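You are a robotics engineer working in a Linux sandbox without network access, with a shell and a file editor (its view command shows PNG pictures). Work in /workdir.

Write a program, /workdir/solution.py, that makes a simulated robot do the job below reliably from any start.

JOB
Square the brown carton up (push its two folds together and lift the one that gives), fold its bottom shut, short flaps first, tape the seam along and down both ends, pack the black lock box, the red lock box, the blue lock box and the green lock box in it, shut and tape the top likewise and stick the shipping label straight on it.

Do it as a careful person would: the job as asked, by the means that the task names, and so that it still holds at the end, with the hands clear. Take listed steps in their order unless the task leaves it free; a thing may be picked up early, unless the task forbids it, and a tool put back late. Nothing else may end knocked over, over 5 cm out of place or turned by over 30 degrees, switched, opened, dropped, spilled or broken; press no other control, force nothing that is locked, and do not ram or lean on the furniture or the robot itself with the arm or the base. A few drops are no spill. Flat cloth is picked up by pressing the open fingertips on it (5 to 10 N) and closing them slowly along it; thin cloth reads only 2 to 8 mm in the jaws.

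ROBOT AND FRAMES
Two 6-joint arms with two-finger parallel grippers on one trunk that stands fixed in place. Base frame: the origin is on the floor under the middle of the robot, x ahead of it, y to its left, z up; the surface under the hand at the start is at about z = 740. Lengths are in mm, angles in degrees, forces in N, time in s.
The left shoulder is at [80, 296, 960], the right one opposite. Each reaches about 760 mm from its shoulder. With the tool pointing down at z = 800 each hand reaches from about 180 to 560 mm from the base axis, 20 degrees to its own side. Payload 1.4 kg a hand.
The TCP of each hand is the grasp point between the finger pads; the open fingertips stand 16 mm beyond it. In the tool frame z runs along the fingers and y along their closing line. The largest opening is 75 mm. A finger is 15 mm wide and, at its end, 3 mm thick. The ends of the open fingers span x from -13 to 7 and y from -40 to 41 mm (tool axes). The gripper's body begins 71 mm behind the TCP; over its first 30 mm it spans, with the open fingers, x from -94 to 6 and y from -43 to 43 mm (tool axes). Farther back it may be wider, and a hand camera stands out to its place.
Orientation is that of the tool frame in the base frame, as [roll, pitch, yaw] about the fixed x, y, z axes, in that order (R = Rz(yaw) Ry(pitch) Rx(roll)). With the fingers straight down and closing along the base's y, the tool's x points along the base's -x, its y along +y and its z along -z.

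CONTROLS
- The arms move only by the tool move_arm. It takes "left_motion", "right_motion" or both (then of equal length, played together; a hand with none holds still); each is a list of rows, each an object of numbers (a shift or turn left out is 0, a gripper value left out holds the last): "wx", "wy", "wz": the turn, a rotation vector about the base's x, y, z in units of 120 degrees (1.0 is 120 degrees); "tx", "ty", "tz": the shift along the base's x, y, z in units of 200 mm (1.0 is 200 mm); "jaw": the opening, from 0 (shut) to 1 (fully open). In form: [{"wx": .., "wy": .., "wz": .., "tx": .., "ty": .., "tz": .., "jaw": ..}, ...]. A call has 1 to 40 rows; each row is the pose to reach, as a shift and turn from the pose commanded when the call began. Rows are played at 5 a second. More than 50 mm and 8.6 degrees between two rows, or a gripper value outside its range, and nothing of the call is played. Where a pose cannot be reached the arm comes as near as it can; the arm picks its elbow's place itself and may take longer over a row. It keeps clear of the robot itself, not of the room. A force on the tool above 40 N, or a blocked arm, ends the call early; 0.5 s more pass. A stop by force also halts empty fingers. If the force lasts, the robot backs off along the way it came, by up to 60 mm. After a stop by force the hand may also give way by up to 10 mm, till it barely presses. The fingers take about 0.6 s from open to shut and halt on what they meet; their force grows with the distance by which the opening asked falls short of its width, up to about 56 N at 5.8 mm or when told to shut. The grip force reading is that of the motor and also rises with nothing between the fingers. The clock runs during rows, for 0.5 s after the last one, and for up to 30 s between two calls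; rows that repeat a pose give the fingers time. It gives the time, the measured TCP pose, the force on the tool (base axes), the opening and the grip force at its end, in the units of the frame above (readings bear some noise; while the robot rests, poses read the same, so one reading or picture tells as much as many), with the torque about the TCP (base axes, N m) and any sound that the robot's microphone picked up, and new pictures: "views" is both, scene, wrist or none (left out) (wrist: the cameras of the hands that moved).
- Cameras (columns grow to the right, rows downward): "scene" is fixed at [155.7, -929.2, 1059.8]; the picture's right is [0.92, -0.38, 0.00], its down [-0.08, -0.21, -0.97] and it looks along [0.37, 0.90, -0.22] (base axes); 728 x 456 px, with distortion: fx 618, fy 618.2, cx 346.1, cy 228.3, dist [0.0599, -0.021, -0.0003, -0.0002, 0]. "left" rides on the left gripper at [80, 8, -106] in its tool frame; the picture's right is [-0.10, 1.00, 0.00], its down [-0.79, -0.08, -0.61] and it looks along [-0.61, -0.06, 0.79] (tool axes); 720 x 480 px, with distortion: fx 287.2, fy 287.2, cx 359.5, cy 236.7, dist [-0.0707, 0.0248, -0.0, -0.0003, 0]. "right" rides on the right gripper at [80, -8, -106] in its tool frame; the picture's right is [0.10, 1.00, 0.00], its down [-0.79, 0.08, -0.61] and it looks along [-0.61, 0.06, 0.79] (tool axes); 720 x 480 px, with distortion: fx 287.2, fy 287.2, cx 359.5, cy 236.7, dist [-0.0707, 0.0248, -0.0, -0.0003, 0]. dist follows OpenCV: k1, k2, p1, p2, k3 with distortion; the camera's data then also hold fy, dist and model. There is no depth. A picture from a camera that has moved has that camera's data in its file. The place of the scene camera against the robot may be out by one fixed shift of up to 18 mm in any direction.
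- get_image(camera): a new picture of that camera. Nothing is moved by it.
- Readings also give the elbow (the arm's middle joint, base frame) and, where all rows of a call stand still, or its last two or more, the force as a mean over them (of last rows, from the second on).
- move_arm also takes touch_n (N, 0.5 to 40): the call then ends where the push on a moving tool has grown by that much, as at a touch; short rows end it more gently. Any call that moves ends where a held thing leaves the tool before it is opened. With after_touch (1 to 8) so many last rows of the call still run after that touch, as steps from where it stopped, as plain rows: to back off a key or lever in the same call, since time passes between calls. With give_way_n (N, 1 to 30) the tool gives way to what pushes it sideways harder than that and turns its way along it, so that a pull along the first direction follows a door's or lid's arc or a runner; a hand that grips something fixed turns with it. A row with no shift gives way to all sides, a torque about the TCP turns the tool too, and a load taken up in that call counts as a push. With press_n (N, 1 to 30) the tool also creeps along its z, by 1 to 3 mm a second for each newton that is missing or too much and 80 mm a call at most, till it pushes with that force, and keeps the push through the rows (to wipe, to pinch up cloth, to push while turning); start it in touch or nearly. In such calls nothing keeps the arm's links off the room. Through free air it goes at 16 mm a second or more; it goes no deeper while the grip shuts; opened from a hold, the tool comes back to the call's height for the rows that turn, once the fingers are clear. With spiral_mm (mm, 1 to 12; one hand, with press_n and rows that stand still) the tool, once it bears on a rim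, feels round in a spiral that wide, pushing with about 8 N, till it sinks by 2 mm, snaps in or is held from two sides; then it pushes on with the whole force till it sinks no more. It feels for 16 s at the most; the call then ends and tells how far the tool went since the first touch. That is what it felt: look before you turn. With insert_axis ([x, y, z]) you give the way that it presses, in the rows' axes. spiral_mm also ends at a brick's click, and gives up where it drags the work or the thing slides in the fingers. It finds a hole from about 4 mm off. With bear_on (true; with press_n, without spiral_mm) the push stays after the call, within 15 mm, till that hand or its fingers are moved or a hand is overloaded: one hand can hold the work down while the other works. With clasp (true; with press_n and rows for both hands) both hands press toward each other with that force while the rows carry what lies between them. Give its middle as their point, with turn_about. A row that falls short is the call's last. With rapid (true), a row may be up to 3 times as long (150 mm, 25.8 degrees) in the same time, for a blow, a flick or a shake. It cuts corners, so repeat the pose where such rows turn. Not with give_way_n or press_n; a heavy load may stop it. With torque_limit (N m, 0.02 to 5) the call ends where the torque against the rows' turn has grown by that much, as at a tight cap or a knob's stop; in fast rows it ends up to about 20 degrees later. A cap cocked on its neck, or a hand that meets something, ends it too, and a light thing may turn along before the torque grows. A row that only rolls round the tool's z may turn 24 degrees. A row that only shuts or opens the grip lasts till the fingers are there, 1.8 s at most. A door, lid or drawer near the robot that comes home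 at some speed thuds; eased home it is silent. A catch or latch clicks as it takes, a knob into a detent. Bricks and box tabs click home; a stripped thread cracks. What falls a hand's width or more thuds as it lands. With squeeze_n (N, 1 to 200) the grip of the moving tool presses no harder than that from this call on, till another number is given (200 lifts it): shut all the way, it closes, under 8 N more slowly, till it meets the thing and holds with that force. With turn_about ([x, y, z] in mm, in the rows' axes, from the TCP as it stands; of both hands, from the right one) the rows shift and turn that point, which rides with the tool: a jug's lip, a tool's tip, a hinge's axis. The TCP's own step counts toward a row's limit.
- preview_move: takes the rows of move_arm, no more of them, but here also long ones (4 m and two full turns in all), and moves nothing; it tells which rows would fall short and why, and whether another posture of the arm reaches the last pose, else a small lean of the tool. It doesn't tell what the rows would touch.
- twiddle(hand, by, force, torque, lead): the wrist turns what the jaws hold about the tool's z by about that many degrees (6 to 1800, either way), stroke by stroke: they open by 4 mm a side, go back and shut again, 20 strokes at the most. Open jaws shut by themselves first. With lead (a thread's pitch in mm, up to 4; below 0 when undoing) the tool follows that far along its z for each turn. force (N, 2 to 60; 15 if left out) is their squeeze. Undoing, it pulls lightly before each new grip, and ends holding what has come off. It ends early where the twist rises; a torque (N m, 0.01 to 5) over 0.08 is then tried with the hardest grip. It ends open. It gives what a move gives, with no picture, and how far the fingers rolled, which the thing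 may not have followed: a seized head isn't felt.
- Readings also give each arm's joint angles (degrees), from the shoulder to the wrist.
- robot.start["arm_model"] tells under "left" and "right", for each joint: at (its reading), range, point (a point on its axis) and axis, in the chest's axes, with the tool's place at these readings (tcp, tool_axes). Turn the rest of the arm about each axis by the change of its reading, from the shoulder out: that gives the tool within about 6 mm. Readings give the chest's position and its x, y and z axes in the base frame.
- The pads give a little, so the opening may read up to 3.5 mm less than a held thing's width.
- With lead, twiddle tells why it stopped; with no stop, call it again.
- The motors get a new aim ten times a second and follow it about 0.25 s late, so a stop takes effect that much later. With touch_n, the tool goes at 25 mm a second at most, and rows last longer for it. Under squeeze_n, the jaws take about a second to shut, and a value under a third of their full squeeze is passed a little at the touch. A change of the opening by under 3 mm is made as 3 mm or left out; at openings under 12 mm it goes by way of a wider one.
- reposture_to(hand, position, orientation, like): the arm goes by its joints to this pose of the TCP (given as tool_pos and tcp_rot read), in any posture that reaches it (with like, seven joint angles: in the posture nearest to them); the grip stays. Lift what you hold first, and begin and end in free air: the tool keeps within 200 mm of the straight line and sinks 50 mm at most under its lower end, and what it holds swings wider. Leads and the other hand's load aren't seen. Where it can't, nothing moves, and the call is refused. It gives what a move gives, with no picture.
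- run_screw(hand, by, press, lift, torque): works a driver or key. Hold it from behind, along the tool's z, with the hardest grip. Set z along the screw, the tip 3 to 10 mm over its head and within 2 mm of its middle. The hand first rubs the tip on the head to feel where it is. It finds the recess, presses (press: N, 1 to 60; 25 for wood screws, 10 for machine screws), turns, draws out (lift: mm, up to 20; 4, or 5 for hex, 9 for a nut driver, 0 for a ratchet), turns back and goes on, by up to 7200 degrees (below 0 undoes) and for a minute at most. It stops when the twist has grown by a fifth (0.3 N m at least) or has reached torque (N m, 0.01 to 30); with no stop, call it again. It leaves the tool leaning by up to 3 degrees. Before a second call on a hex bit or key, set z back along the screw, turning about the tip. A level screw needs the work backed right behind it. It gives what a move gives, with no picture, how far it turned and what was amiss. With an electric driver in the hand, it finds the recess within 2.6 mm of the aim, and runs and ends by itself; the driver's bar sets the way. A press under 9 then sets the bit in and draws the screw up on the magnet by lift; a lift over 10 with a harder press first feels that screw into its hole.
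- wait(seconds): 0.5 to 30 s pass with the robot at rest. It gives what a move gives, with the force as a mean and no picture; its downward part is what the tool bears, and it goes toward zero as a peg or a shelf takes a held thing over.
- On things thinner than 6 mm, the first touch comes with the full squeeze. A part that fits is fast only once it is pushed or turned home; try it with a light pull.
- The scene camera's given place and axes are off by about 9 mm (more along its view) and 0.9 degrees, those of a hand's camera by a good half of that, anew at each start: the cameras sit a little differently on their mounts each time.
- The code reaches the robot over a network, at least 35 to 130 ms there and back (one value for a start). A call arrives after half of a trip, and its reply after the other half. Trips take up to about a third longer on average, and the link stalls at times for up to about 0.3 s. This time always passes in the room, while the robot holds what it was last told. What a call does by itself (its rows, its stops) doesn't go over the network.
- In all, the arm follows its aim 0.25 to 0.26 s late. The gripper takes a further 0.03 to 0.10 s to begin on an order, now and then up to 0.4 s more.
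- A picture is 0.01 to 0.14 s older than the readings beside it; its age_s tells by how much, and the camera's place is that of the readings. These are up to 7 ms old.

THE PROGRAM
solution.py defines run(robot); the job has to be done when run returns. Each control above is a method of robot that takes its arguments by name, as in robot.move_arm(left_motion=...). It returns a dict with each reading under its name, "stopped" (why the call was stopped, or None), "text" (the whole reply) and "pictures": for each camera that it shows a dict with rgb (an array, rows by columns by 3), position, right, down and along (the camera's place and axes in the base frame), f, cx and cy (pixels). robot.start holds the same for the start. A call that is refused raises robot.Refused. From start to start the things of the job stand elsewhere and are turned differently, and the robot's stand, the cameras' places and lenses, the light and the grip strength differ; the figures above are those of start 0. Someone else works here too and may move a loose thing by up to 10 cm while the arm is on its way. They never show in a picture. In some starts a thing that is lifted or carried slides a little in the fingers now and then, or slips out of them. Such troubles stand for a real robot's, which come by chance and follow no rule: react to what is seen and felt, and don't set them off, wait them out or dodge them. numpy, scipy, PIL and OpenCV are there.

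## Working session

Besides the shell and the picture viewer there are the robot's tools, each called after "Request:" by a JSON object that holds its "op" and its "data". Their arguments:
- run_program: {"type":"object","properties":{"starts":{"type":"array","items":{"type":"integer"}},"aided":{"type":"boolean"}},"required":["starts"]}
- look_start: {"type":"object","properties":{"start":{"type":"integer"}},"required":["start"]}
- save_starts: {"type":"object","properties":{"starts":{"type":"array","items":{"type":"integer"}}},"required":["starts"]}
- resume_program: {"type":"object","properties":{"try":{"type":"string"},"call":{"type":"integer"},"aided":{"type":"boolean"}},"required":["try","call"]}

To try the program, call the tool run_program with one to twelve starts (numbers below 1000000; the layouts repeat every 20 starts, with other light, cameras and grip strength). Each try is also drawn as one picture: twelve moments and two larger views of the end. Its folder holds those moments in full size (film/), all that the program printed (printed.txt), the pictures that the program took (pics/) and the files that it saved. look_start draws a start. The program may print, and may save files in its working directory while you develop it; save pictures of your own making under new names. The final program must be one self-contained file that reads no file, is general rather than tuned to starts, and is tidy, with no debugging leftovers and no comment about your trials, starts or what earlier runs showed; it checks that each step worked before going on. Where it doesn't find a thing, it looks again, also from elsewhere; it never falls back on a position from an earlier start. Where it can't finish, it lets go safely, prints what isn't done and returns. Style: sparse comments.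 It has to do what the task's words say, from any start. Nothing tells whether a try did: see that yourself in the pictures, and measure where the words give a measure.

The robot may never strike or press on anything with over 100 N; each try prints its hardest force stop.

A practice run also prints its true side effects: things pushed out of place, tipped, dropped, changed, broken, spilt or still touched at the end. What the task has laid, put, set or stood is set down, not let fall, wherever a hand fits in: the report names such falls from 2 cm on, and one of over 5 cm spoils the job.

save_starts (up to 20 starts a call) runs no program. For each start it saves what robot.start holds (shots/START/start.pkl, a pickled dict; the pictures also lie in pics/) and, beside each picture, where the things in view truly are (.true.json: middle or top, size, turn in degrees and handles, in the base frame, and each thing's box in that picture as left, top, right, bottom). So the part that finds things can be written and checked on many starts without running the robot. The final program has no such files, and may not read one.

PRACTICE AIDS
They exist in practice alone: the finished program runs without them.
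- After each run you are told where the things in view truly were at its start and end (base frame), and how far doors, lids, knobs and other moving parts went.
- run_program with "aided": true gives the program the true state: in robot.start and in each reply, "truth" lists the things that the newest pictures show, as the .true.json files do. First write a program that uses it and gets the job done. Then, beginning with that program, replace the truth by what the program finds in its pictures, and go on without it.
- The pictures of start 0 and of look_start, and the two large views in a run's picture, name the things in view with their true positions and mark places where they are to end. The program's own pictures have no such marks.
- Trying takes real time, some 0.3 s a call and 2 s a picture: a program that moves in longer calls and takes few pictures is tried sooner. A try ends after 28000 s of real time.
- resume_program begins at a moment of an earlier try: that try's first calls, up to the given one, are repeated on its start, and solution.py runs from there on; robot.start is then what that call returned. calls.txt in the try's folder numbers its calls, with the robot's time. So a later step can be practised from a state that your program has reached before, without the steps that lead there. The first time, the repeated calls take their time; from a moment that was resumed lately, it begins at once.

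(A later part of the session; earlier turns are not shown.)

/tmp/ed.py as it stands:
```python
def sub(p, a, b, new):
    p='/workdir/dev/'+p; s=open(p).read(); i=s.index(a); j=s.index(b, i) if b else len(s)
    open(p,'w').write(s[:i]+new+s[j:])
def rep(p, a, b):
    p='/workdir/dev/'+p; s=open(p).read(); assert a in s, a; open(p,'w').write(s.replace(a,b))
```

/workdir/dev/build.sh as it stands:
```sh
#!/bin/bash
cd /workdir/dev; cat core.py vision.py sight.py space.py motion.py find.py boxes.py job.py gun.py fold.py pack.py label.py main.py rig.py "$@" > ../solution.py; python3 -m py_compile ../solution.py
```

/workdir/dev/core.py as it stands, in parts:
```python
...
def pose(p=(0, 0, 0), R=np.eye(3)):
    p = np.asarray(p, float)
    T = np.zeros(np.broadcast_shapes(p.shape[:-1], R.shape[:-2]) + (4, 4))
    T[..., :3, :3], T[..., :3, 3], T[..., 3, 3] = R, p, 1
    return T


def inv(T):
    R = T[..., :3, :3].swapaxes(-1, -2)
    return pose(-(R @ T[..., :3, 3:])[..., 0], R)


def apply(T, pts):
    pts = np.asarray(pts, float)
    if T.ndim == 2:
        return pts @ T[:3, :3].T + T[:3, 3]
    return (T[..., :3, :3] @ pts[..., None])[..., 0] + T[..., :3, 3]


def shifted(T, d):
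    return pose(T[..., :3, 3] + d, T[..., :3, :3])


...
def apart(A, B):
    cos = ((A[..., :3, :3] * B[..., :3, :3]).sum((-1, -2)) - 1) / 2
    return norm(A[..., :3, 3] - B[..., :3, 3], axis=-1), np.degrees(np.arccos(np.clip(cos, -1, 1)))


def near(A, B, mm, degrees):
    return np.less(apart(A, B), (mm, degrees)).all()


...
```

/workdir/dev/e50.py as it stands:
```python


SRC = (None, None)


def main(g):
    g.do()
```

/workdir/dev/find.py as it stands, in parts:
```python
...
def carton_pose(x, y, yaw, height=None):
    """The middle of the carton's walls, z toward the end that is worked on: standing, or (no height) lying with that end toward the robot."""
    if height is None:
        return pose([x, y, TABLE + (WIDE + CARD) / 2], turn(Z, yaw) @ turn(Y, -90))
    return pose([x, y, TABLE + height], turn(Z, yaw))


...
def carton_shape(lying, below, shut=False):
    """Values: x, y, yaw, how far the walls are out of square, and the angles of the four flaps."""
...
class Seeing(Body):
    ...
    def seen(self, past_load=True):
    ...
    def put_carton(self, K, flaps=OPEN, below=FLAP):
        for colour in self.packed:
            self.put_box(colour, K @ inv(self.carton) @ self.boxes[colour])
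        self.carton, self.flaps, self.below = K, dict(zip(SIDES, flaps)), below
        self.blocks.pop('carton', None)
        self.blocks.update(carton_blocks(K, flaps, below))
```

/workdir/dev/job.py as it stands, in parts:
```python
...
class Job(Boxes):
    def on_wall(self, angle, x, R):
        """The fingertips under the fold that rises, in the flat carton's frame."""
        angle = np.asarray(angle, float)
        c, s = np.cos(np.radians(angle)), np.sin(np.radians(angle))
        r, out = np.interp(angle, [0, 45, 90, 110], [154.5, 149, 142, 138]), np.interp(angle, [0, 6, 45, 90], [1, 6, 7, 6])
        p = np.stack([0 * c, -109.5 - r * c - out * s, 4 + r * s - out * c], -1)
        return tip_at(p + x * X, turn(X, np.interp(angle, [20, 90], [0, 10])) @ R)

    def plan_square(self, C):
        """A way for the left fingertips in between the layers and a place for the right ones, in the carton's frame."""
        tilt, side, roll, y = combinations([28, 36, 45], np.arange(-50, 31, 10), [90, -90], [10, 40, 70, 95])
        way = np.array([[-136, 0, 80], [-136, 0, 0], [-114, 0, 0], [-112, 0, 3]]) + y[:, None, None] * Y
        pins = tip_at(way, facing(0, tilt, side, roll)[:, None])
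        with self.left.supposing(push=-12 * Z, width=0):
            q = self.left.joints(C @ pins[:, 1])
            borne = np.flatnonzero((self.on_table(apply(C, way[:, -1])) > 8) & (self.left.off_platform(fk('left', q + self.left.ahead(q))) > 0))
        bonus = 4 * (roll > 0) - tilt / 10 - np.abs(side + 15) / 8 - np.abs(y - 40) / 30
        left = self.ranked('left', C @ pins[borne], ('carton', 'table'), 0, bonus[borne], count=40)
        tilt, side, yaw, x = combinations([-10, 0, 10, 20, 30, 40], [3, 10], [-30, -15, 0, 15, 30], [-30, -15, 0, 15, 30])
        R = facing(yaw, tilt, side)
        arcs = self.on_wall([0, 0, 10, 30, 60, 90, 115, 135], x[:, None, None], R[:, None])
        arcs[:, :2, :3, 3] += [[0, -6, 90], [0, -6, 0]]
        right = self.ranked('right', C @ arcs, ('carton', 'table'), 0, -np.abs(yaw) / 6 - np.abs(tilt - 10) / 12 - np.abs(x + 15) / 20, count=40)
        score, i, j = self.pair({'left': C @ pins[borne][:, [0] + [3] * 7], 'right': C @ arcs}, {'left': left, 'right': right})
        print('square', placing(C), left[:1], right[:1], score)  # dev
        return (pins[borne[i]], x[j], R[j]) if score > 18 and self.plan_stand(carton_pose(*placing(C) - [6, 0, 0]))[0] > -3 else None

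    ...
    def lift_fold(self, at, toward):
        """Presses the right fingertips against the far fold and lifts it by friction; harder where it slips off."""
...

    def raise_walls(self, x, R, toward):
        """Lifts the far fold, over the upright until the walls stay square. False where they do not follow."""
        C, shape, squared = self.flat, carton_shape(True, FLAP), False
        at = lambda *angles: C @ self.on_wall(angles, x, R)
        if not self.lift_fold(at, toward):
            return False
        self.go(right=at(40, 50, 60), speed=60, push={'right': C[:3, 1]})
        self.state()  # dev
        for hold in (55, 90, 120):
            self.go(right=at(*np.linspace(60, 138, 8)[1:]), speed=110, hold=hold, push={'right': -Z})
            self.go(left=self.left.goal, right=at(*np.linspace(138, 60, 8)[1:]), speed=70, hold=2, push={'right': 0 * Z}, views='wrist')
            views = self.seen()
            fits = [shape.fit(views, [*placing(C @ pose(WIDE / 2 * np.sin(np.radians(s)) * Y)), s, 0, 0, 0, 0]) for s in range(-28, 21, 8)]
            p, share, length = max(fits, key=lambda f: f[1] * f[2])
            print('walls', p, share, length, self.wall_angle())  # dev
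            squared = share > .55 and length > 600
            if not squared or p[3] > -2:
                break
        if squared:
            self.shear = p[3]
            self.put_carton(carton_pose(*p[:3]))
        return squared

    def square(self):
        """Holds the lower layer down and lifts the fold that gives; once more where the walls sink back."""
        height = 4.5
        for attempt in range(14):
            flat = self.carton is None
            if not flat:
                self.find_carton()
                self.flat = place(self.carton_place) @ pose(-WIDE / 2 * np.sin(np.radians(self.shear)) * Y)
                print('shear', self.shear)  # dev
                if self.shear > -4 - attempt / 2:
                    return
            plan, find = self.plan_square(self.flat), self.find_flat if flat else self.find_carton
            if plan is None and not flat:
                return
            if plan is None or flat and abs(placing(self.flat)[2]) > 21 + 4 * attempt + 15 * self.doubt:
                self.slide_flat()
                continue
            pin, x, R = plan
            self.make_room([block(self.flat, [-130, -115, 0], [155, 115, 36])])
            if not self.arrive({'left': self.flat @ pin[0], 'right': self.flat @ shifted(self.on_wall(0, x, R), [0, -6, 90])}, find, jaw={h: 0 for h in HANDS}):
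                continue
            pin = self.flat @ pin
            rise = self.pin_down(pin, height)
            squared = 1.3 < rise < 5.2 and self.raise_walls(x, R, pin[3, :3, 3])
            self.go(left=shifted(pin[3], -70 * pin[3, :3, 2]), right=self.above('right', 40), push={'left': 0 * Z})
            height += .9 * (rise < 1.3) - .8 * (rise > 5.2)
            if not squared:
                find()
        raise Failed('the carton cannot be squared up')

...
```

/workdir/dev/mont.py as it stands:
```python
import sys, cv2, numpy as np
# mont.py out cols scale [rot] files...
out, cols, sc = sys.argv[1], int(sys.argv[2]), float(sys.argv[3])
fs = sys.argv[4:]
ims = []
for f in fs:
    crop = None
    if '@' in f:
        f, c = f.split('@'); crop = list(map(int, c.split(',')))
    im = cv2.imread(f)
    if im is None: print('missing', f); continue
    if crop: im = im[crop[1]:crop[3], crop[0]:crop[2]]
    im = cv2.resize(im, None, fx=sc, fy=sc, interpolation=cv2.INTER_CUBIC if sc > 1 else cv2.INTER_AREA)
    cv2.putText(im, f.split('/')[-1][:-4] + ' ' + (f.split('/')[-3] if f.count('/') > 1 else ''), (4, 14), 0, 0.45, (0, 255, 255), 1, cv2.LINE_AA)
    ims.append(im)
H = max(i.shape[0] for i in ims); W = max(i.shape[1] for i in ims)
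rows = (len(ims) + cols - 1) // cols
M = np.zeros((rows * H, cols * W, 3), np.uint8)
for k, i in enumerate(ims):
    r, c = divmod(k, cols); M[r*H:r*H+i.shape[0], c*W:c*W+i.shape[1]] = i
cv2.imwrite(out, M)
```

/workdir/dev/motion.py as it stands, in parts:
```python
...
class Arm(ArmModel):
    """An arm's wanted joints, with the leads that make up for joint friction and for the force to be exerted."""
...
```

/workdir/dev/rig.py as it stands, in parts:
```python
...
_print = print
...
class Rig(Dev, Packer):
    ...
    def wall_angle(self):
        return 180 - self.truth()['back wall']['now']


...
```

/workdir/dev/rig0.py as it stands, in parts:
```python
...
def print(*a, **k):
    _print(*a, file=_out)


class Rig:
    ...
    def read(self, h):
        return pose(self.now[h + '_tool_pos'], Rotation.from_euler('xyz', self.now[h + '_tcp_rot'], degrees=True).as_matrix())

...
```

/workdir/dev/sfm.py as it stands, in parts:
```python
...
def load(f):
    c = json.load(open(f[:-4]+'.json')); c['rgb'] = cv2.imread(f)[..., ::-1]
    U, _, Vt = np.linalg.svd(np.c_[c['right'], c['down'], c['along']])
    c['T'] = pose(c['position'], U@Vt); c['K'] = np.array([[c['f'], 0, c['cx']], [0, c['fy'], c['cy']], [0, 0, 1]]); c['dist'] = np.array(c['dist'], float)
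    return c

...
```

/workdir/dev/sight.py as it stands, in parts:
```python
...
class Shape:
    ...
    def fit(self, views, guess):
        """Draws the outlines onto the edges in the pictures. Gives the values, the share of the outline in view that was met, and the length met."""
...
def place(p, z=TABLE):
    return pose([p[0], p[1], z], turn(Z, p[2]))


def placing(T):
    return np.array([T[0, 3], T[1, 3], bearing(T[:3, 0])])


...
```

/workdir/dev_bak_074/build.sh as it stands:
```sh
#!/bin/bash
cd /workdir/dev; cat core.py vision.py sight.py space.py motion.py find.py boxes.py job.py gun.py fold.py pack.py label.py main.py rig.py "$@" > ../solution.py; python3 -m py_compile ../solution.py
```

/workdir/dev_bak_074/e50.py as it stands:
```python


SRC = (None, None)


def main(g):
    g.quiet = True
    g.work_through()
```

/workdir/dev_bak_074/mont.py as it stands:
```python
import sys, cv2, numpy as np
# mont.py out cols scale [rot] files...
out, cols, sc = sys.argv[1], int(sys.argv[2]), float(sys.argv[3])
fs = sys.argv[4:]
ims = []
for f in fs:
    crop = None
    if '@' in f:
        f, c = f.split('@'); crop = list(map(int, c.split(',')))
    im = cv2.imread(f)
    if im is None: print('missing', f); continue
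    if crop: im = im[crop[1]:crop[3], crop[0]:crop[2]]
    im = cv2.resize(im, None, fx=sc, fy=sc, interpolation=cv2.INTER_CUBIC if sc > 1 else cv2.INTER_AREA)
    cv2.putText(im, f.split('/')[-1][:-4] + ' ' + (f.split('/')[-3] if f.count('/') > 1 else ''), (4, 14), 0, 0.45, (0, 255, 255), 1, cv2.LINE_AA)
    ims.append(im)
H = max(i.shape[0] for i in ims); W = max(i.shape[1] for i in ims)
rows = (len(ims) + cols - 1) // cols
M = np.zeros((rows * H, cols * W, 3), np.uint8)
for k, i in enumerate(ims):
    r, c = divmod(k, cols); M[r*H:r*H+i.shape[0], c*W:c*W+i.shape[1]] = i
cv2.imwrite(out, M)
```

Request:
{"op": "resume_program", "data": {"try": "094_start312", "call": 42, "aided": true}}

```text
start 312: the program ran to its end; ended at 123 s after 3 calls; force stops 0; side effects: none; picture: runs/098_start312/film.png
truly, at the start (base frame, mm): brown carton middle [413.0, -37.0, 742.0], turned -66.0 degrees; black lock box middle [361.0, 239.0, 758.0], turned 33.0 degrees; brown carton inside top [377.0, -53.0, 818.0], turned -66.0 degrees; red lock box middle [391.0, 420.0, 758.0], turned 7.0 degrees; blue lock box middle [494.0, 169.0, 758.0], turned 152.0 degrees; green lock box middle [568.0, 338.0, 758.0], turned -69.0 degrees; shipping label middle [673.0, 209.0, 815.0], turned -86.0 degrees; brown carton left bottom flap middle [326.0, -37.0, 748.0], turned to 0.0 degrees (shut 90.0, open 0.0); brown carton front bottom flap middle [336.0, -70.0, 742.0], turned to 0.0 degrees (shut 90.0, open 0.0); brown carton left wall middle [399.0, -5.0, 748.0], turned to 2.0 degrees (shut 90.0, open 0.0); brown carton back bottom flap middle [396.0, -208.0, 751.0], turned to 0.0 degrees (shut 90.0, open 0.0); brown carton left top flap middle [472.0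, 27.0, 748.0], turned to 0.0 degrees (shut 90.0, open 0.0); brown carton front top flap middle [490.0, -3.0, 742.0], turned to 0.0 degrees (shut 90.0, open 0.0); brown carton back wall middle [473.0, -174.0, 751.0], turned to 178.0 degrees (shut 90.0, open 0.0); brown carton right bottom flap middle [414.0, -238.0, 744.0], turned to -0.0 degrees (shut 90.0, open 0.0); brown carton right wall middle [487.0, -206.0, 744.0], turned to 2.0 degrees (shut 90.0, open 0.0)
truly, at the end (base frame, mm): black lock box middle [361.0, 239.0, 758.0], turned 33.0 degrees; brown carton inside top [406.0, -17.0, 818.0], turned -80.0 degrees; red lock box middle [391.0, 420.0, 758.0], turned 7.0 degrees; blue lock box middle [494.0, 170.0, 758.0], turned 152.0 degrees; green lock box middle [568.0, 338.0, 758.0], turned -69.0 degrees; shipping label middle [673.0, 209.0, 815.0], turned -86.0 degrees; brown carton front bottom flap middle [362.0, -25.0, 742.0], turned to 0.7 degrees (shut 90.0, open 0.0); brown carton left bottom flap middle [359.0, 11.0, 758.0], turned to 0.0 degrees (shut 90.0, open 0.0); brown carton right wall middle [478.0, -191.0, 754.0], turned to 9.5 degrees (shut 90.0, open 0.0); brown carton back wall middle [471.0, -155.0, 770.0], turned to 170.5 degrees (shut 90.0, open 0.0); brown carton right top flap middle [557.0, -177.0, 754.0], turned to -0.0 degrees (shut 90.0, open 0.0); brown carton left wall middle [438.0, 26.0, 758.0], turned to 9.5 degrees (shut 90.0, open 0.0); brown carton back top flap middle [554.0, -140.0, 770.0], turned to 0.0 degrees (shut 90.0, open 0.0); brown carton back bottom flap middle [389.0, -171.0, 770.0], turned to 0.8 degrees (shut 90.0, open 0.0); brown carton right bottom flap middle [399.0, -206.0, 754.0], turned to -0.0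 degrees (shut 90.0, open 0.0); brown carton left top flap middle [516.0, 40.0, 758.0], turned to 0.1 degrees (shut 90.0, open 0.0)
truly, parts that move: brown carton left bottom flap turns from 90 (shut) to 0 (open) degrees: 0 at the start, 0 to 0.2 on the way, 0 at the end; brown carton front bottom flap turns from 90 (shut) to 0 (open) degrees: 0 at the start, 0 to 2.3 on the way, 0.7 at the end; brown carton left wall turns from 90 (shut) to 0 (open) degrees: 2 at the start, 2 to 46.4 on the way, 9.5 at the end; brown carton back bottom flap turns from 90 (shut) to 0 (open) degrees: 0 at the start, 0 to 3.7 on the way, 0.8 at the end; brown carton left top flap turns from 90 (shut) to 0 (open) degrees: 0 at the start, 0 to 0.1 on the way, 0.1 at the end; brown carton front top flap turns from 90 (shut) to 0 (open) degrees: 0 at the start, 0 to 0 on the way, 0 at the end; brown carton back wall turns from 90 (shut) to 0 (open) degrees: 178 at the start, 133.6 to 178 on the way, 170.5 at the end; brown carton right bottom flap turns from 90 (shut) to 0 (open) degrees: -0 at the start, -0.4 to -0 on the way, -0 at the end
122.4 L [310.8, -37.6, 756.3] [154.8, 21.5, 105.2] [-2.8, 0.6, 13.2] R [530.2, -235.1, 879.0] [175.7, 13.9, -166.6]
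black lock box [361.0, 239.0, 758.0] 33.0 0
blue lock box [494.0, 170.0, 758.0] 152.0 0
brown carton [444.0, -10.0, 742.0] -80.0 0
green lock box [568.0, 338.0, 758.0] -69.0 0
red lock box [391.0, 420.0, 758.0] 7.0 0
{'bb': 0.8, 'bt': 0.0, 'bw': 170.5, 'fb': 0.7, 'lb': 0.0, 'lw': 9.5, 'rb': -0.0, 'rt': -0.0, 'rw': 9.5}
```

```bash
cd /workdir; python3 dev/mont.py v/m.png 2 1 runs/096_start312/p_left.png runs/097_start312/p_left.png runs/097_start312/p_scene.png runs/098_start312/p_scene.png
```

```text
(no output)
```

View /workdir/v/m.png

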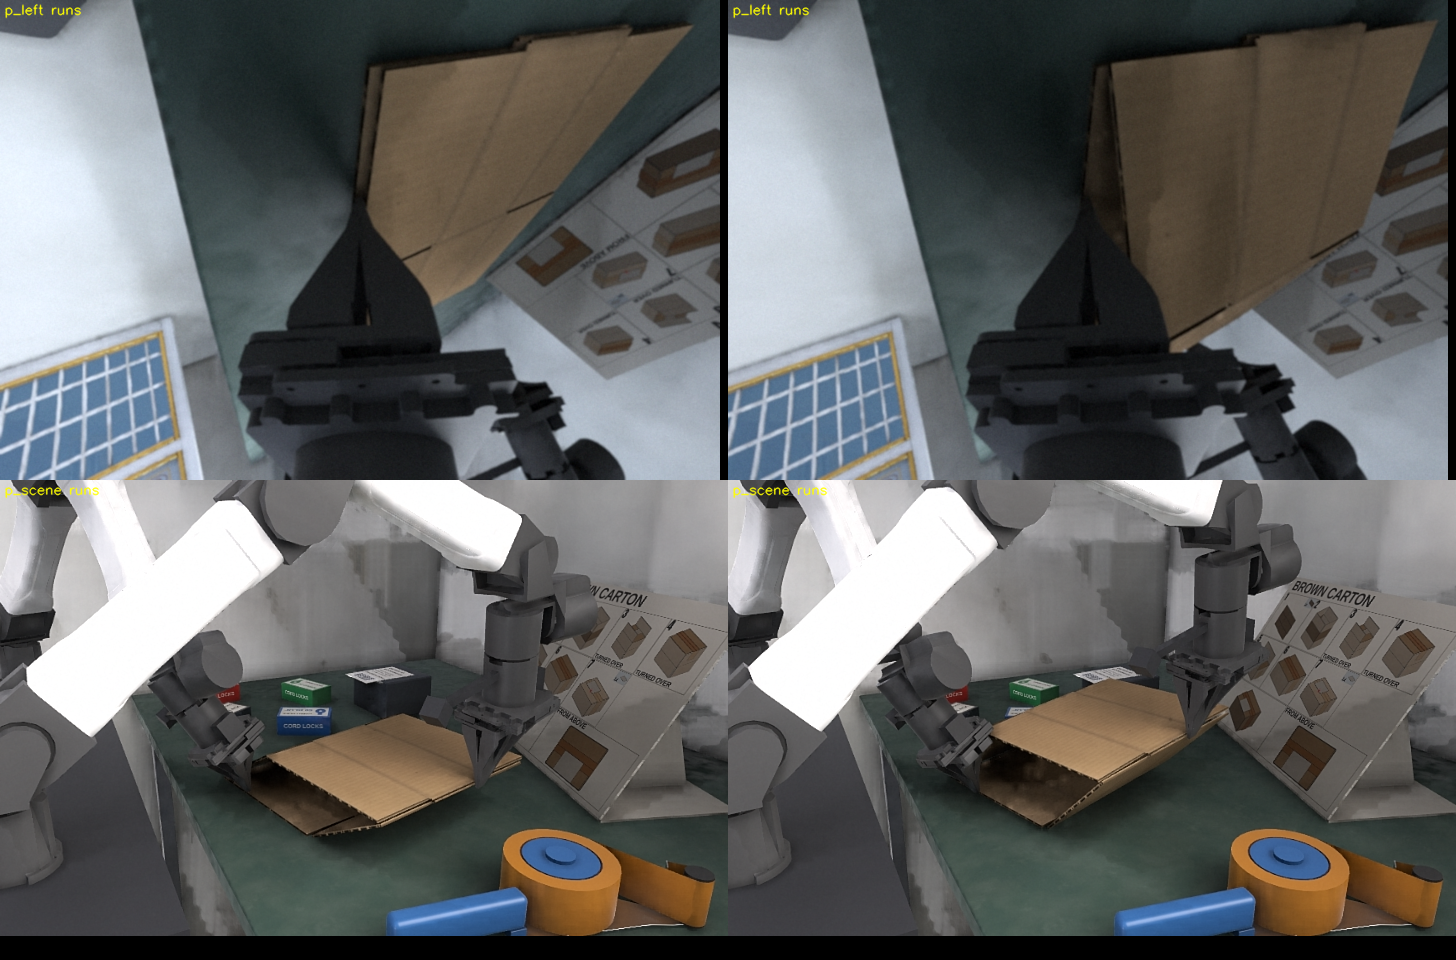

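```bash
cd /workdir; dev/build.sh e50.py; cat dev/lib.py | head -40; cat > /tmp/pin.py <<'E'
exec(open('/workdir/dev/lib.py').read())
import glob, os
for d in sorted(glob.glob('/workdir/runs/09[35]_start*')+glob.glob('/workdir/runs/089_start*')):
    if not os.path.exists(d+'/log2.pkl'): continue
    try: L = pickle.load(open(d+'/log2.pkl','rb'))
    except Exception as e: continue
    for k,l in enumerate(L[:140]):
        if k>2 and abs(l['arms']['left']['push'][2]+12)<3 and not L[k-1]['arms']['left']['push'].any() and l['memo'].get('carton') is None and 'gauge' in l['memo']:
            def st(l):
                T={t['name']:t for t in l['reply'].get('truth',[])}
                c=T.get('brown carton')
                if not c: return None
                C=l['memo']['gauge']@place([*c['centre'][:2],c['yaw']+90])
                a=Arm('left',l['arms']['left']['read']); a.__dict__.update(l['arms']['left'])
                return C, apply(inv(C),a.tip), (inv(C)@a.now)[:3,2], [T.get('brown carton '+n,{}).get('now') for n in ('left bottom flap','left wall','front bottom flap')]
            s=[st(L[j]) for j in (k-2,k-1,k)]
            if None in s or s[2][1][0]<-128: continue
            _print(d[-3:],l['n'],'tip',s[1][1],s[2][1],'z',s[2][2].round(2).tolist(),'moved',(inv(s[0][0])@s[1][0])[:2,3],(inv(s[0][0])@s[2][0])[:2,3],s[2][3])
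E
python3 /tmp/pin.py
```

```text
import pickle, json, glob, sys, os
exec(open('/workdir/dev/core.py').read()); exec(open('/workdir/dev/vision.py').read()); exec(open('/workdir/dev/sight.py').read())
np.set_printoptions(precision=1, suppress=True, linewidth=200)
def arms_of(par):
    A={h:ArmModel(h) for h in HANDS}
    for h in HANDS: A[h].par=par[h]
    return A
def load_views(f, arms=None):
    out=[]
    for d in pickle.load(open(f,'rb')):
        v=View.__new__(View); v.__dict__.update(d)
        if arms and v.hand: v.T=arms[v.hand].camera(v.read,v.told)
        out.append(v)
    return out
def truth0(s):
    T={}
    for c in ['scene','left','right']:
        for t in json.load(open(f'/workdir/shots/{s%20}/pics/000_{c}.true.json'))['things']: T[t['name']]=t
    return T
def mosaic(views,z,step=1.,lo=(50,-700),hi=(950,560)):
    G=level_grid(z,step,lo,hi); S=[v.sample(G) for v in views]
    I=np.array([np.where(m[...,None],a,np.nan) for a,m in S],np.float32)
    import warnings; warnings.simplefilter('ignore')
    return np.nan_to_num(np.nanmedian(I,0)).astype(np.uint8), G
exec(open('/workdir/dev/space.py').read()); exec(open('/workdir/dev/motion.py').read())
def shots(run):
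    out={}
    for (n,h),d in pickle.load(open(f'/workdir/runs/{run}/shots.pkl','rb')).items():
        f=f'/workdir/runs/{run}/c{n:03d}_{h}.png'
        if not os.path.exists(f): continue
        v=View.__new__(View); v.__dict__.update(d)
        v.rgb=np.ascontiguousarray(cv2.imread(f)[...,::-1]); v.free=np.full(v.rgb.shape[:2],255,np.uint8)
        v.hide(v.read,finger_hulls(d['width']),7); v.free[355:]=0
        out[n,h[0]]=v
    return out
def logs(run):
    return {l['n']:l for l in pickle.load(open(f'/workdir/runs/{run}/log2.pkl','rb'))}
def plane(v,T,xr,yr,step=.25,tick=10,label=''):
    x,y=np.meshgrid(np.arange(xr[0],xr[1],step),np.arange(yr[1],yr[0],-step))
    im=v.sample(apply(T,np.dstack([x,y,0*x])))[0][...,::-1].copy()Traceback (most recent call last):
  File "/tmp/pin.py", line 18, in <module>
    _print(d[-3:],l['n'],'tip',s[1][1],s[2][1],'z',s[2][2].round(2).tolist(),'moved',(inv(s[0][0])@s[1][0])[:2,3],(inv(s[0][0])@s[2][0])[:2,3],s[2][3])
    ^^^^^^
NameError: name '_print' is not defined. Did you mean: 'print'?
```

```bash
cd /workdir; sed -i 's/_print/print/' /tmp/pin.py; python3 /tmp/pin.py
```

```text
248 89 tip [-119.5   65.7    6.1] [-119.3   64.7    5.2] z [0.46, -0.14, -0.87] moved [2.2 0.4] [2.2 0.4] [0.0, 2.0, -0.1]
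248 108 tip [-120.5   69.7    5.4] [-118.4   69.5    6.2] z [0.48, -0.27, -0.83] moved [ 3.5 -2.2] [ 3.5 -2.2] [0.1, 2.0, -0.1]
251 106 tip [-118.6   33.     6. ] [-117.5   30.3    4.5] z [0.47, -0.29, -0.83] moved [3.6 0.3] [3.6 0.3] [0.0, 2.0, -0.0]
251 125 tip [-118.3   34.3    6. ] [-116.9   32.3    4.5] z [0.48, -0.29, -0.83] moved [5.  0.4] [5.  0.4] [0.0, 2.0, -0.0]
256 48 tip [-117.9   93.1    8.4] [-116.1   93.     8.5] z [0.47, -0.29, -0.83] moved [ 1.8 -1.3] [ 1.8 -1.3] [0.5, 2.0, -0.1]
260 43 tip [-118.1   33.9    6.4] [-117.9   31.4    5.1] z [0.47, -0.3, -0.83] moved [4.1 0.5] [4.1 0.5] [0.0, 2.0, -0.0]
260 81 tip [-117.9   32.6    7. ] [-121.8   31.5    2.8] z [0.46, -0.28, -0.84] moved [0.9 0.4] [0.9 0.4] [-0.4, 2.0, -0.0]
260 90 tip [-118.3   33.8    6.8] [-117.7   31.2    5.2] z [0.47, -0.3, -0.83] moved [2.7 1.2] [2.7 1.2] [-0.4, 2.0, -0.0]
260 109 tip [-117.9   31.8    8. ] [-120.4   29.4    4.2] z [0.47, -0.29, -0.84] moved [2.7 1.3] [3.6 1.7] [-0.3, 2.0, -0.1]
263 24 tip [-118.6   66.5    6.7] [-118.3   64.7    5.7] z [0.47, -0.29, -0.83] moved [4. 0.] [4. 0.] [0.0, 2.0, -0.1]
264 34 tip [-117.4   94.9    7.1] [-118.    93.     5.2] z [0.46, -0.32, -0.83] moved [0. 0.] [0. 0.] [0.0, 2.0, -0.1]
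267 24 tip [-118.2   37.6    9.4] [-119.8   36.9    5.8] z [0.47, -0.43, -0.77] moved [ 1.  -0.1] [ 1.  -0.1] [-0.0, 2.0, -0.0]
270 44 tip [-117.3   97.1    6.6] [-115.9   95.3    5.6] z [0.47, -0.29, -0.84] moved [ 2.  -0.1] [ 2.  -0.1] [0.0, 2.0, -0.1]
278 34 tip [-116.1   67.3    9. ] [-117.    67.4    5.7] z [0.47, -0.29, -0.84] moved [3. 0.] [3. 0.] [0.0, 2.0, -0.1]
284 34 tip [-117.8   34.     7. ] [-118.5   32.4    4.8] z [0.46, -0.15, -0.87] moved [ 3.  -0.3] [ 3.  -0.3] [0.0, 2.0, -0.0]
305 34 tip [-115.6   34.6    7.6] [-118.9   31.1    3.4] z [0.46, -0.15, -0.88] moved [ 2.  -0.1] [ 2.  -0.1] [0.0, 2.0, -0.1]
311 68 tip [-121.6   67.1    5.5] [-121.3   64.     3.9] z [0.47, -0.29, -0.83] moved [5.4 0.1] [5.4 0.1] [0.0, 2.0, -0.1]
312 35 tip [-117.    33.     6.7] [-116.3   33.1    4. ] z [0.47, -0.14, -0.87] moved [3.2 0.1] [3.2 0.1] [0.0, 2.0, -0.1]
```

```bash
cd /workdir/dev; cat ed.py; cat > /tmp/e1.py <<'E'
from ed import *
rep('job.py', "[-114, 0, 0], [-112, 0, 3]])", "[-113, 0, 0], [-107, 0, 3]])")
sub('job.py', "    def raise_walls(self", "    def square(self", '''    def see_walls(self, shears):
        """The place and the shear of the carton that is being opened; None where it is not seen so, or has slid away."""
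        views, shape = self.seen(), carton_shape(True, FLAP)
        middle = lambda shear: self.flat @ pose(WIDE / 2 * np.sin(np.radians(shear)) * Y)
        p, share, length = max((shape.fit(views, [*placing(middle(s)), s, 0, 0, 0, 0]) for s in shears), key=lambda f: f[1] * f[2])
        print('walls', p, round(share, 2), round(length), self.wall_angle(), apart(place(p), middle(p[3])))  # dev
        return p if share > .55 and length > 600 and near(place(p), middle(p[3]), 35, 15) else None

    def raise_walls(self, x, R, toward):
        """Lifts the far fold, over the upright until the walls stay square. False where they do not follow."""
        C = self.flat
        at = lambda *angles: C @ self.on_wall(angles, x, R)
        if not self.lift_fold(at, toward):
            return False
        self.go(left=self.left.goal, right=at(40, 50, 60), speed=60, hold=2, push={'right': C[:3, 1]}, views='wrist')
        if self.see_walls(range(-52, -11, 8)) is None and not self.doubt:
            self.go(right=at(45, 30, 15), speed=70, push={'right': 0 * Z})
            self.go(right=shifted(at(15), -40 * C[:3, 1]))
            return False
        for hold in (55, 90, 120):
            self.go(right=at(*np.linspace(60, 138, 8)[1:]), speed=110, hold=hold, push={'right': -Z})
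            self.go(left=self.left.goal, right=at(*np.linspace(138, 60, 8)[1:]), speed=70, hold=2, push={'right': 0 * Z}, views='wrist')
            p = self.see_walls(range(-28, 21, 8))
            if p is None:
                return False
            if p[3] > -2:
                break
        self.shear = p[3]
        self.put_carton(carton_pose(*p[:3]))
        return True

''')
E
PYTHONPATH=. python3 /tmp/e1.py; grep -n "def raise_walls" -A3 job.py; grep -n "def square" -B4 -A2 job.py; grep -n "^def place" -A6 vision.py sight.py
```

```text
def sub(p, a, b, new):
    p='/workdir/dev/'+p; s=open(p).read(); i=s.index(a); j=s.index(b, i) if b else len(s)
    open(p,'w').write(s[:i]+new+s[j:])
def rep(p, a, b):
    p='/workdir/dev/'+p; s=open(p).read(); assert a in s, a; open(p,'w').write(s.replace(a,b))
133:    def raise_walls(self, x, R, toward):
134-        """Lifts the far fold, over the upright until the walls stay square. False where they do not follow."""
135-        C = self.flat
136-        at = lambda *angles: C @ self.on_wall(angles, x, R)
152-        self.shear = p[3]
153-        self.put_carton(carton_pose(*p[:3]))
154-        return True
155-
156:    def square(self):
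157-        """Holds the lower layer down and lifts the fold that gives; once more where the walls sink back."""
158-        height = 4.5
sight.py:166:def place(p, z=TABLE):
sight.py-167-    return pose([p[0], p[1], z], turn(Z, p[2]))
sight.py-168-
sight.py-169-
sight.py-170-def placing(T):
sight.py-171-    return np.array([T[0, 3], T[1, 3], bearing(T[:3, 0])])
sight.py-172-
```

View /workdir/runs/094_start311/film.png

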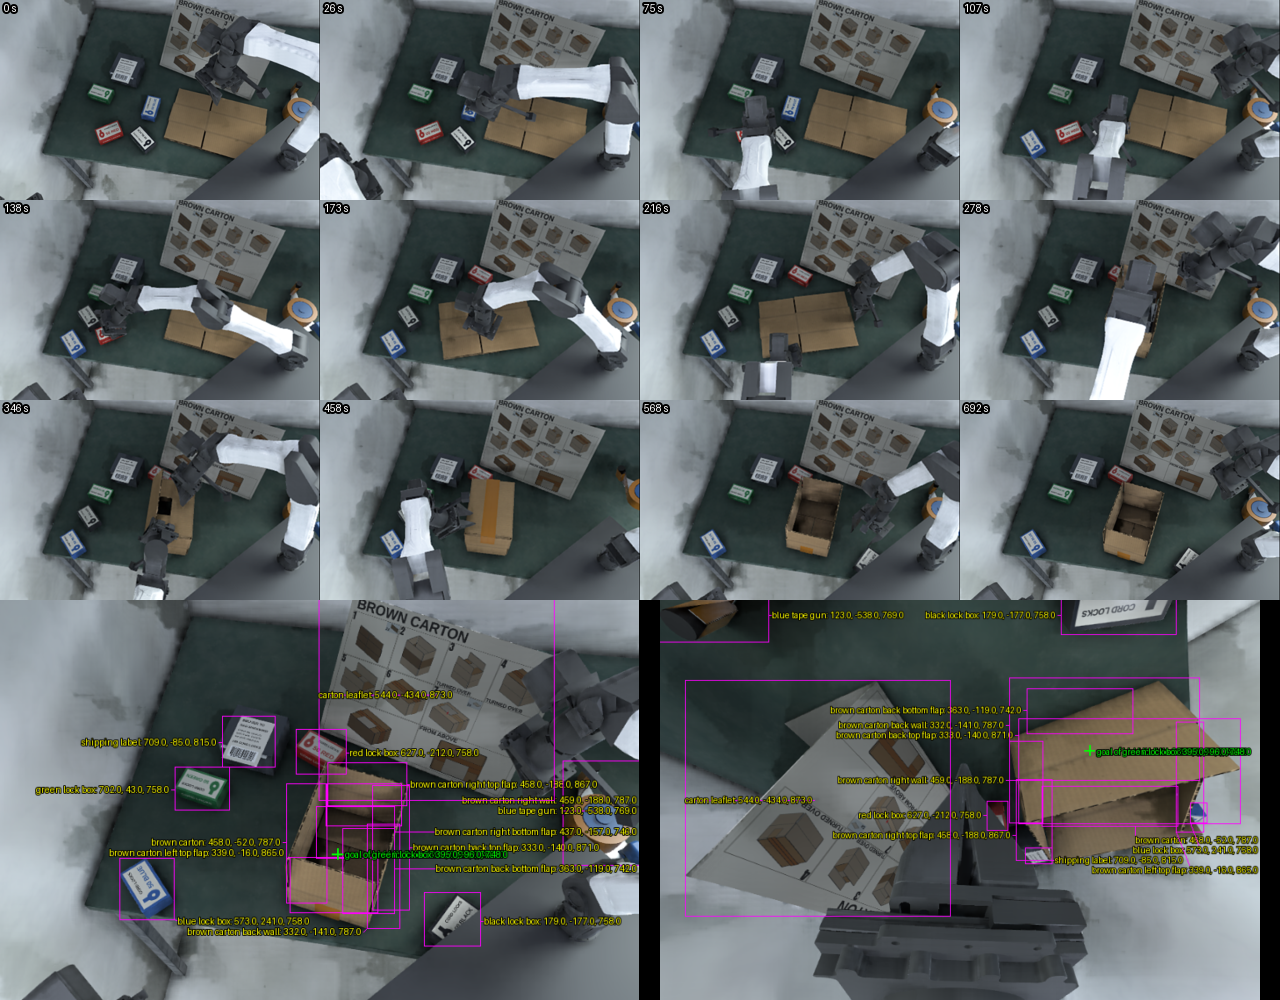

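```bash
cd /workdir; sed -n '/STEP 5/,/STEP 7/p' runs/095_start311/out.txt | grep -v -E '^     K|in hand|^   box|inside|packed|close' | cut -c1-200 | head -60; awk '$2>455 && $2<600' runs/094_start311/calls.txt | awk '{printf "%s:%s%s ", $1,$2,($4=="move_arm"?"":"R")}'
```

```text
STEP 5 turning it over 188 476.7 58
lay 65.75 [(0, 58, 45), (-45, 58, 60)] [(24.0, 867), (21.75, 292)]
   stays [-3.  -4.5 -1.1] 0.73 1114
  found 189 carton [ 411.1 -101.6  860.5] 43.3 shear -0.3 [88. 90. 88. 90.] [(0.73, 1114)] err [-0.3  1.4 -0.8  0.4]
     191 [-0.4 -3.5  4.4] [ 1.  -0.3  4.4] K [ 409.8 -102.1  861.9] yaw 42.9 bb=90 fb=90 lb=90 rb=90 rw=90
   MOVED 192 brown carton [46. 46. 85.] 0 165
     192 [ 4.6 -5.5 12.7] [ 4.4 -3.6 -0. ] K [417.7 -99.  873.2] yaw 42.8 z [0.7, 0.67, 0.25] bb=90 fb=90 lb=90 rb=90 rw=90
   MOVED 193 brown carton [ 56.  34. -48.] -3 178
     193 [ 4.  -1.9  6.4] [-0.3 -3.7 -6.6] K [457.7 -75.6 822. ] yaw 40.2 z [0.76, 0.65, -0.0] bb=90 fb=90 lb=90 rb=90 rw=90
  found 196 carton [454.6 -74.5 818.2] 40.0 shear -0.2 [-0.  0. -2. -2.] [(0.98, 2242)] err [-2.4  0.8 -0.1  0.1]
stand left (7.8, 0, -45, 90, -20)
   stays [-2.3 -0.2  0.1] 0.96 1093
  found 198 carton [454.6 -74.5 818.2] 40.0 shear -0.2 [-0.  0. -2. -2.] [(0.96, 1093)] err [-2.4  0.8 -0.1  0.1]
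   MOVED 201 brown carton [  10.   16. -101.] -2 90
   MOVED 202 brown carton [ 5. -5. -7.] 0 90
     2.9 K [ 414.1 -115.4  787.3] yaw 38.7 fb=90 lb=90 rb=90 rw=90
  found 206 carton [ 415.8 -116.7  787.5] 40.1 shear -1.2 [-1. -2.  0.  1.] [(0.85, 3164)] err [ 1.2 -1.2  0.3  1.2]
STEP 6 packing the boxes 206 530.1 65
move black left 27.708333333333336 0 [ 260. -210.  -80.]
  found 208 black lock box [650.5 141.7 -20. ] [(0.99, 259)] err [ 1.2 -2.6 -0.1] 
   MOVED 214 black lock box [ -2.   6. -10.] 0 0
  found 216 black lock box [ 262.4 -207.4  -79.7] [(1.0, 260)] err [ 1.6 -0.2  0.2] 
  found 218 black lock box [ 260.3 -206.7  100.1] [(1.0, 260)] err [-0.5  0.6  0.1] 
slot black 15.4 [ 4.   7.5 24.  -6.  54.   4.  90.   0. ] [-11.1   0.   20. ] [  0. -16.   0.]
   stays [ 1.1  1.4 -0.8] 0.76 786
  found 222 carton [ 415.8 -116.7  787.5] 40.1 shear -1.2 [-1. -2.  0.  1.] [(0.76, 786)] err [ 1.2 -1.2  0.3  1.2]
draw -0.18555584838345496 [8, 8, 10, 90]
   stays [-0.3 -0.3 -0.2] 0.84 1270
  found 228 carton [ 415.8 -116.7  787.5] 40.1 shear -1.2 [-1. -2.  0.  1.] [(0.84, 1270)] err [ 1.1 -1.3  0.2  1.2]
   MOVED 230 black lock box [-36. -30.   0.] 1 0
     drawn [-18.2  67.  -18.3] [-0.6 -1.1  1.1] K [ 408.5 -118.   787.4] yaw 40.5 bb=90 fb=90 lb=90 rb=90
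  found 232 carton [ 409.6 -119.1  787.5] 40.8 shear -0.2 [-2. -2.  0. -0.] [(0.86, 3720)] err [ 0.9 -0.4  0.3 -0.1]
unseen []
move red right 27.833333333333336 0 [ 260. -235.  100.]
  found 235 red lock box [ 631.3 -210.2   19.9] [(1.0, 260)] err [-1.5  1.5  0.8] 
  found 243 red lock box [ 257.7 -238.5   98.9] [(1.0, 260)] err [-1.1 -2.3 -0.1] 
  found 244 red lock box [ 258.8 -237.    98.9] [(1.0, 260)] err [-0.1 -0.8 -0.2] 
slot red 17.8 [  7.1   6.4  23.7  -6.  -51.    4.  -90.    0. ] [-12.5  -0.   20. ] [  0. -16.   0.]
   stays [-1.6  2.6  0.2] 0.8 796
  found 248 carton [ 409.6 -119.1  787.5] 40.8 shear -0.2 [-2. -2.  0. -0.] [(0.8, 796)] err [ 0.9 -0.4  0.3 -0.1]
draw 1.116971736206665 [8, 8, -15, -90]
   stays [-4.3 -1.1  0.4] 0.9 1316
  found 254 carton [ 409.6 -119.1  787.5] 40.8 shear -0.2 [-2. -2.  0. -0.] [(0.9, 1316)] err [ 0.9 -0.4  0.2 -0.2]
   MOVED 256 red lock box [-34. -31.   0.] -2 0
     drawn [-18.1 -67.  -18.9] [-1.3 -0.3  1.1] K [ 405.5 -123.1  787.4] yaw 38.7 bb=90 fb=90 lb=90 rb=90 rw=90
  found 258 carton [ 406.6 -124.7  787.5] 38.5 shear -0.0 [-2. -1.  1.  0.] [(0.9, 3333)] err [ 1.1 -1.4  0.3 -0.2]
unseen []
move blue left 26.916666666666668 0 [ 285. -260.  120.]
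  found 261 blue lock box [579.8 237.4 179.9] [(1.0, 260)] err [-1.5 -1.8 -0.2] 
   MOVED 267 blue lock box [ -3.   7. -11.] 0 0
  found 269 blue lock box [ 280.8 -257.4  119.8] [(1.0, 260)] err [-0.1 -2.3 -0.3] 
  found 271 blue lock box [ 280.7 -255.2  119.6] [(1.0, 260)] err [-0.2 -0.1 -0.5] 
slot blue 13.2 [ 3.7  7.5 24.3 28.  54.  15.  90.   0. ] [-10.1  -0.   20. ] [  0. -16.  -0.]
   stays [-0.4  1.1  0.1] 0.71 755
  found 275 carton [ 406.6 -124.7  787.5] 38.5 shear -0.0 [-2. -1.  1.  0.] [(0.71, 755)] err [ 1.1 -1.4  0.3 -0.2]
   MOVED 278 blue lock box [-2. -4. -8.] 0 15
   MOVED 279 blue lock box [ 3.  0. -9.] -2 0
  found 281 carton [ 406.7 -123.9  787.5] 38.4 shear -0.1 [-2. -2.  0.  0.] [(0.86, 3461)] err [ 1.2 -0.6  0.3 -0.2]
unseen []
move green left 4.343265560363259 -16 [ 310. -285.  -60.]
188:458.3 189:460.9 190:462.6 191:463.6 192:465.8 193:467.3 194:471.3 195:476.1 196:483.1 197:485.0 198:487.4 199:492.3 200:496.1 201:498.1 202:499.3 203:504.6 204:506.6 205:510.8 206:512.5 207:516.0 208:520.2 209:521.5 210:522.9 211:524.5 212:525.7 213:529.5 214:534.2 215:537.8 216:539.6 217:542.7 218:544.5 219:549.8 220:552.1 221:553.1 222:554.5 223:556.2 224:562.5 225:565.7 226:567.6 227:568.8 228:570.5 229:571.8 230:576.4 231:580.2 232:581.4 233:583.2 234:584.5 235:586.3 236:590.4 237:597.0 
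```

```bash
cd /workdir; ls runs/094_start311/pics | grep png | tail -75 | tr '\n' ' '; ls runs/094_start311/pics | tail -3; cat runs/094_start311/pics/$(ls runs/094_start311/pics | grep json | tail -1) | head -c 600
```

```text
018_right.png 020_left.png 020_right.png 021_left.png 021_right.png 023_right.png 026_left.png 031_left.png 032_left.png 037_left.png 040_left.png 044_left.png 046_left.png 051_left.png 054_right.png 058_right.png 059_right.png 064_right.png 065_left.png 065_right.png 078_left.png 078_right.png 079_left.png 079_right.png 090_left.png 090_right.png 091_left.png 091_right.png 111_left.png 111_right.png 113_left.png 113_right.png 116_left.png 125_left.png 125_right.png 127_left.png 127_right.png 128_left.png 128_right.png 141_left.png 141_right.png 142_left.png 142_right.png 178_right.png 179_right.png 182_right.png 184_right.png 232_right.png 233_left.png 233_right.png 234_left.png 234_right.png 242_left.png 242_right.png 244_left.png 253_left.png 253_right.png 255_left.png 259_left.png 260_left.png 264_left.png 266_right.png 271_right.png 278_left.png 278_right.png 286_left.png 286_right.png 293_left.png 293_right.png 296_left.png 296_right.png 304_left.png 304_right.png 312_left.png 312_right.png 312_left.png
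312_right.json
312_right.png
{"position": [195.8, -213.8, 1114.6], "right": [-0.0147, 0.9378, 0.3468], "down": [0.6477, -0.2553, 0.7179], "along": [0.7618, 0.2352, -0.6036], "f": 287.2, "cx": 359.5, "cy": 236.7, "fy": 287.2, "dist": [-0.0707, 0.0248, -0.0, -0.0003, 0], "model": "radial", "age_s": 0.028}
```

```bash
cd /workdir; wc -l runs/094_start311/calls.txt; cd runs/094_start311/pics; python3 /workdir/dev/mont.py /workdir/v/m.png 3 0.62 255_left.png 259_left.png 260_left.png 264_left.png 266_right.png 271_right.png 278_left.png 278_right.png 286_right.png
```

```text
268 runs/094_start311/calls.txt
```

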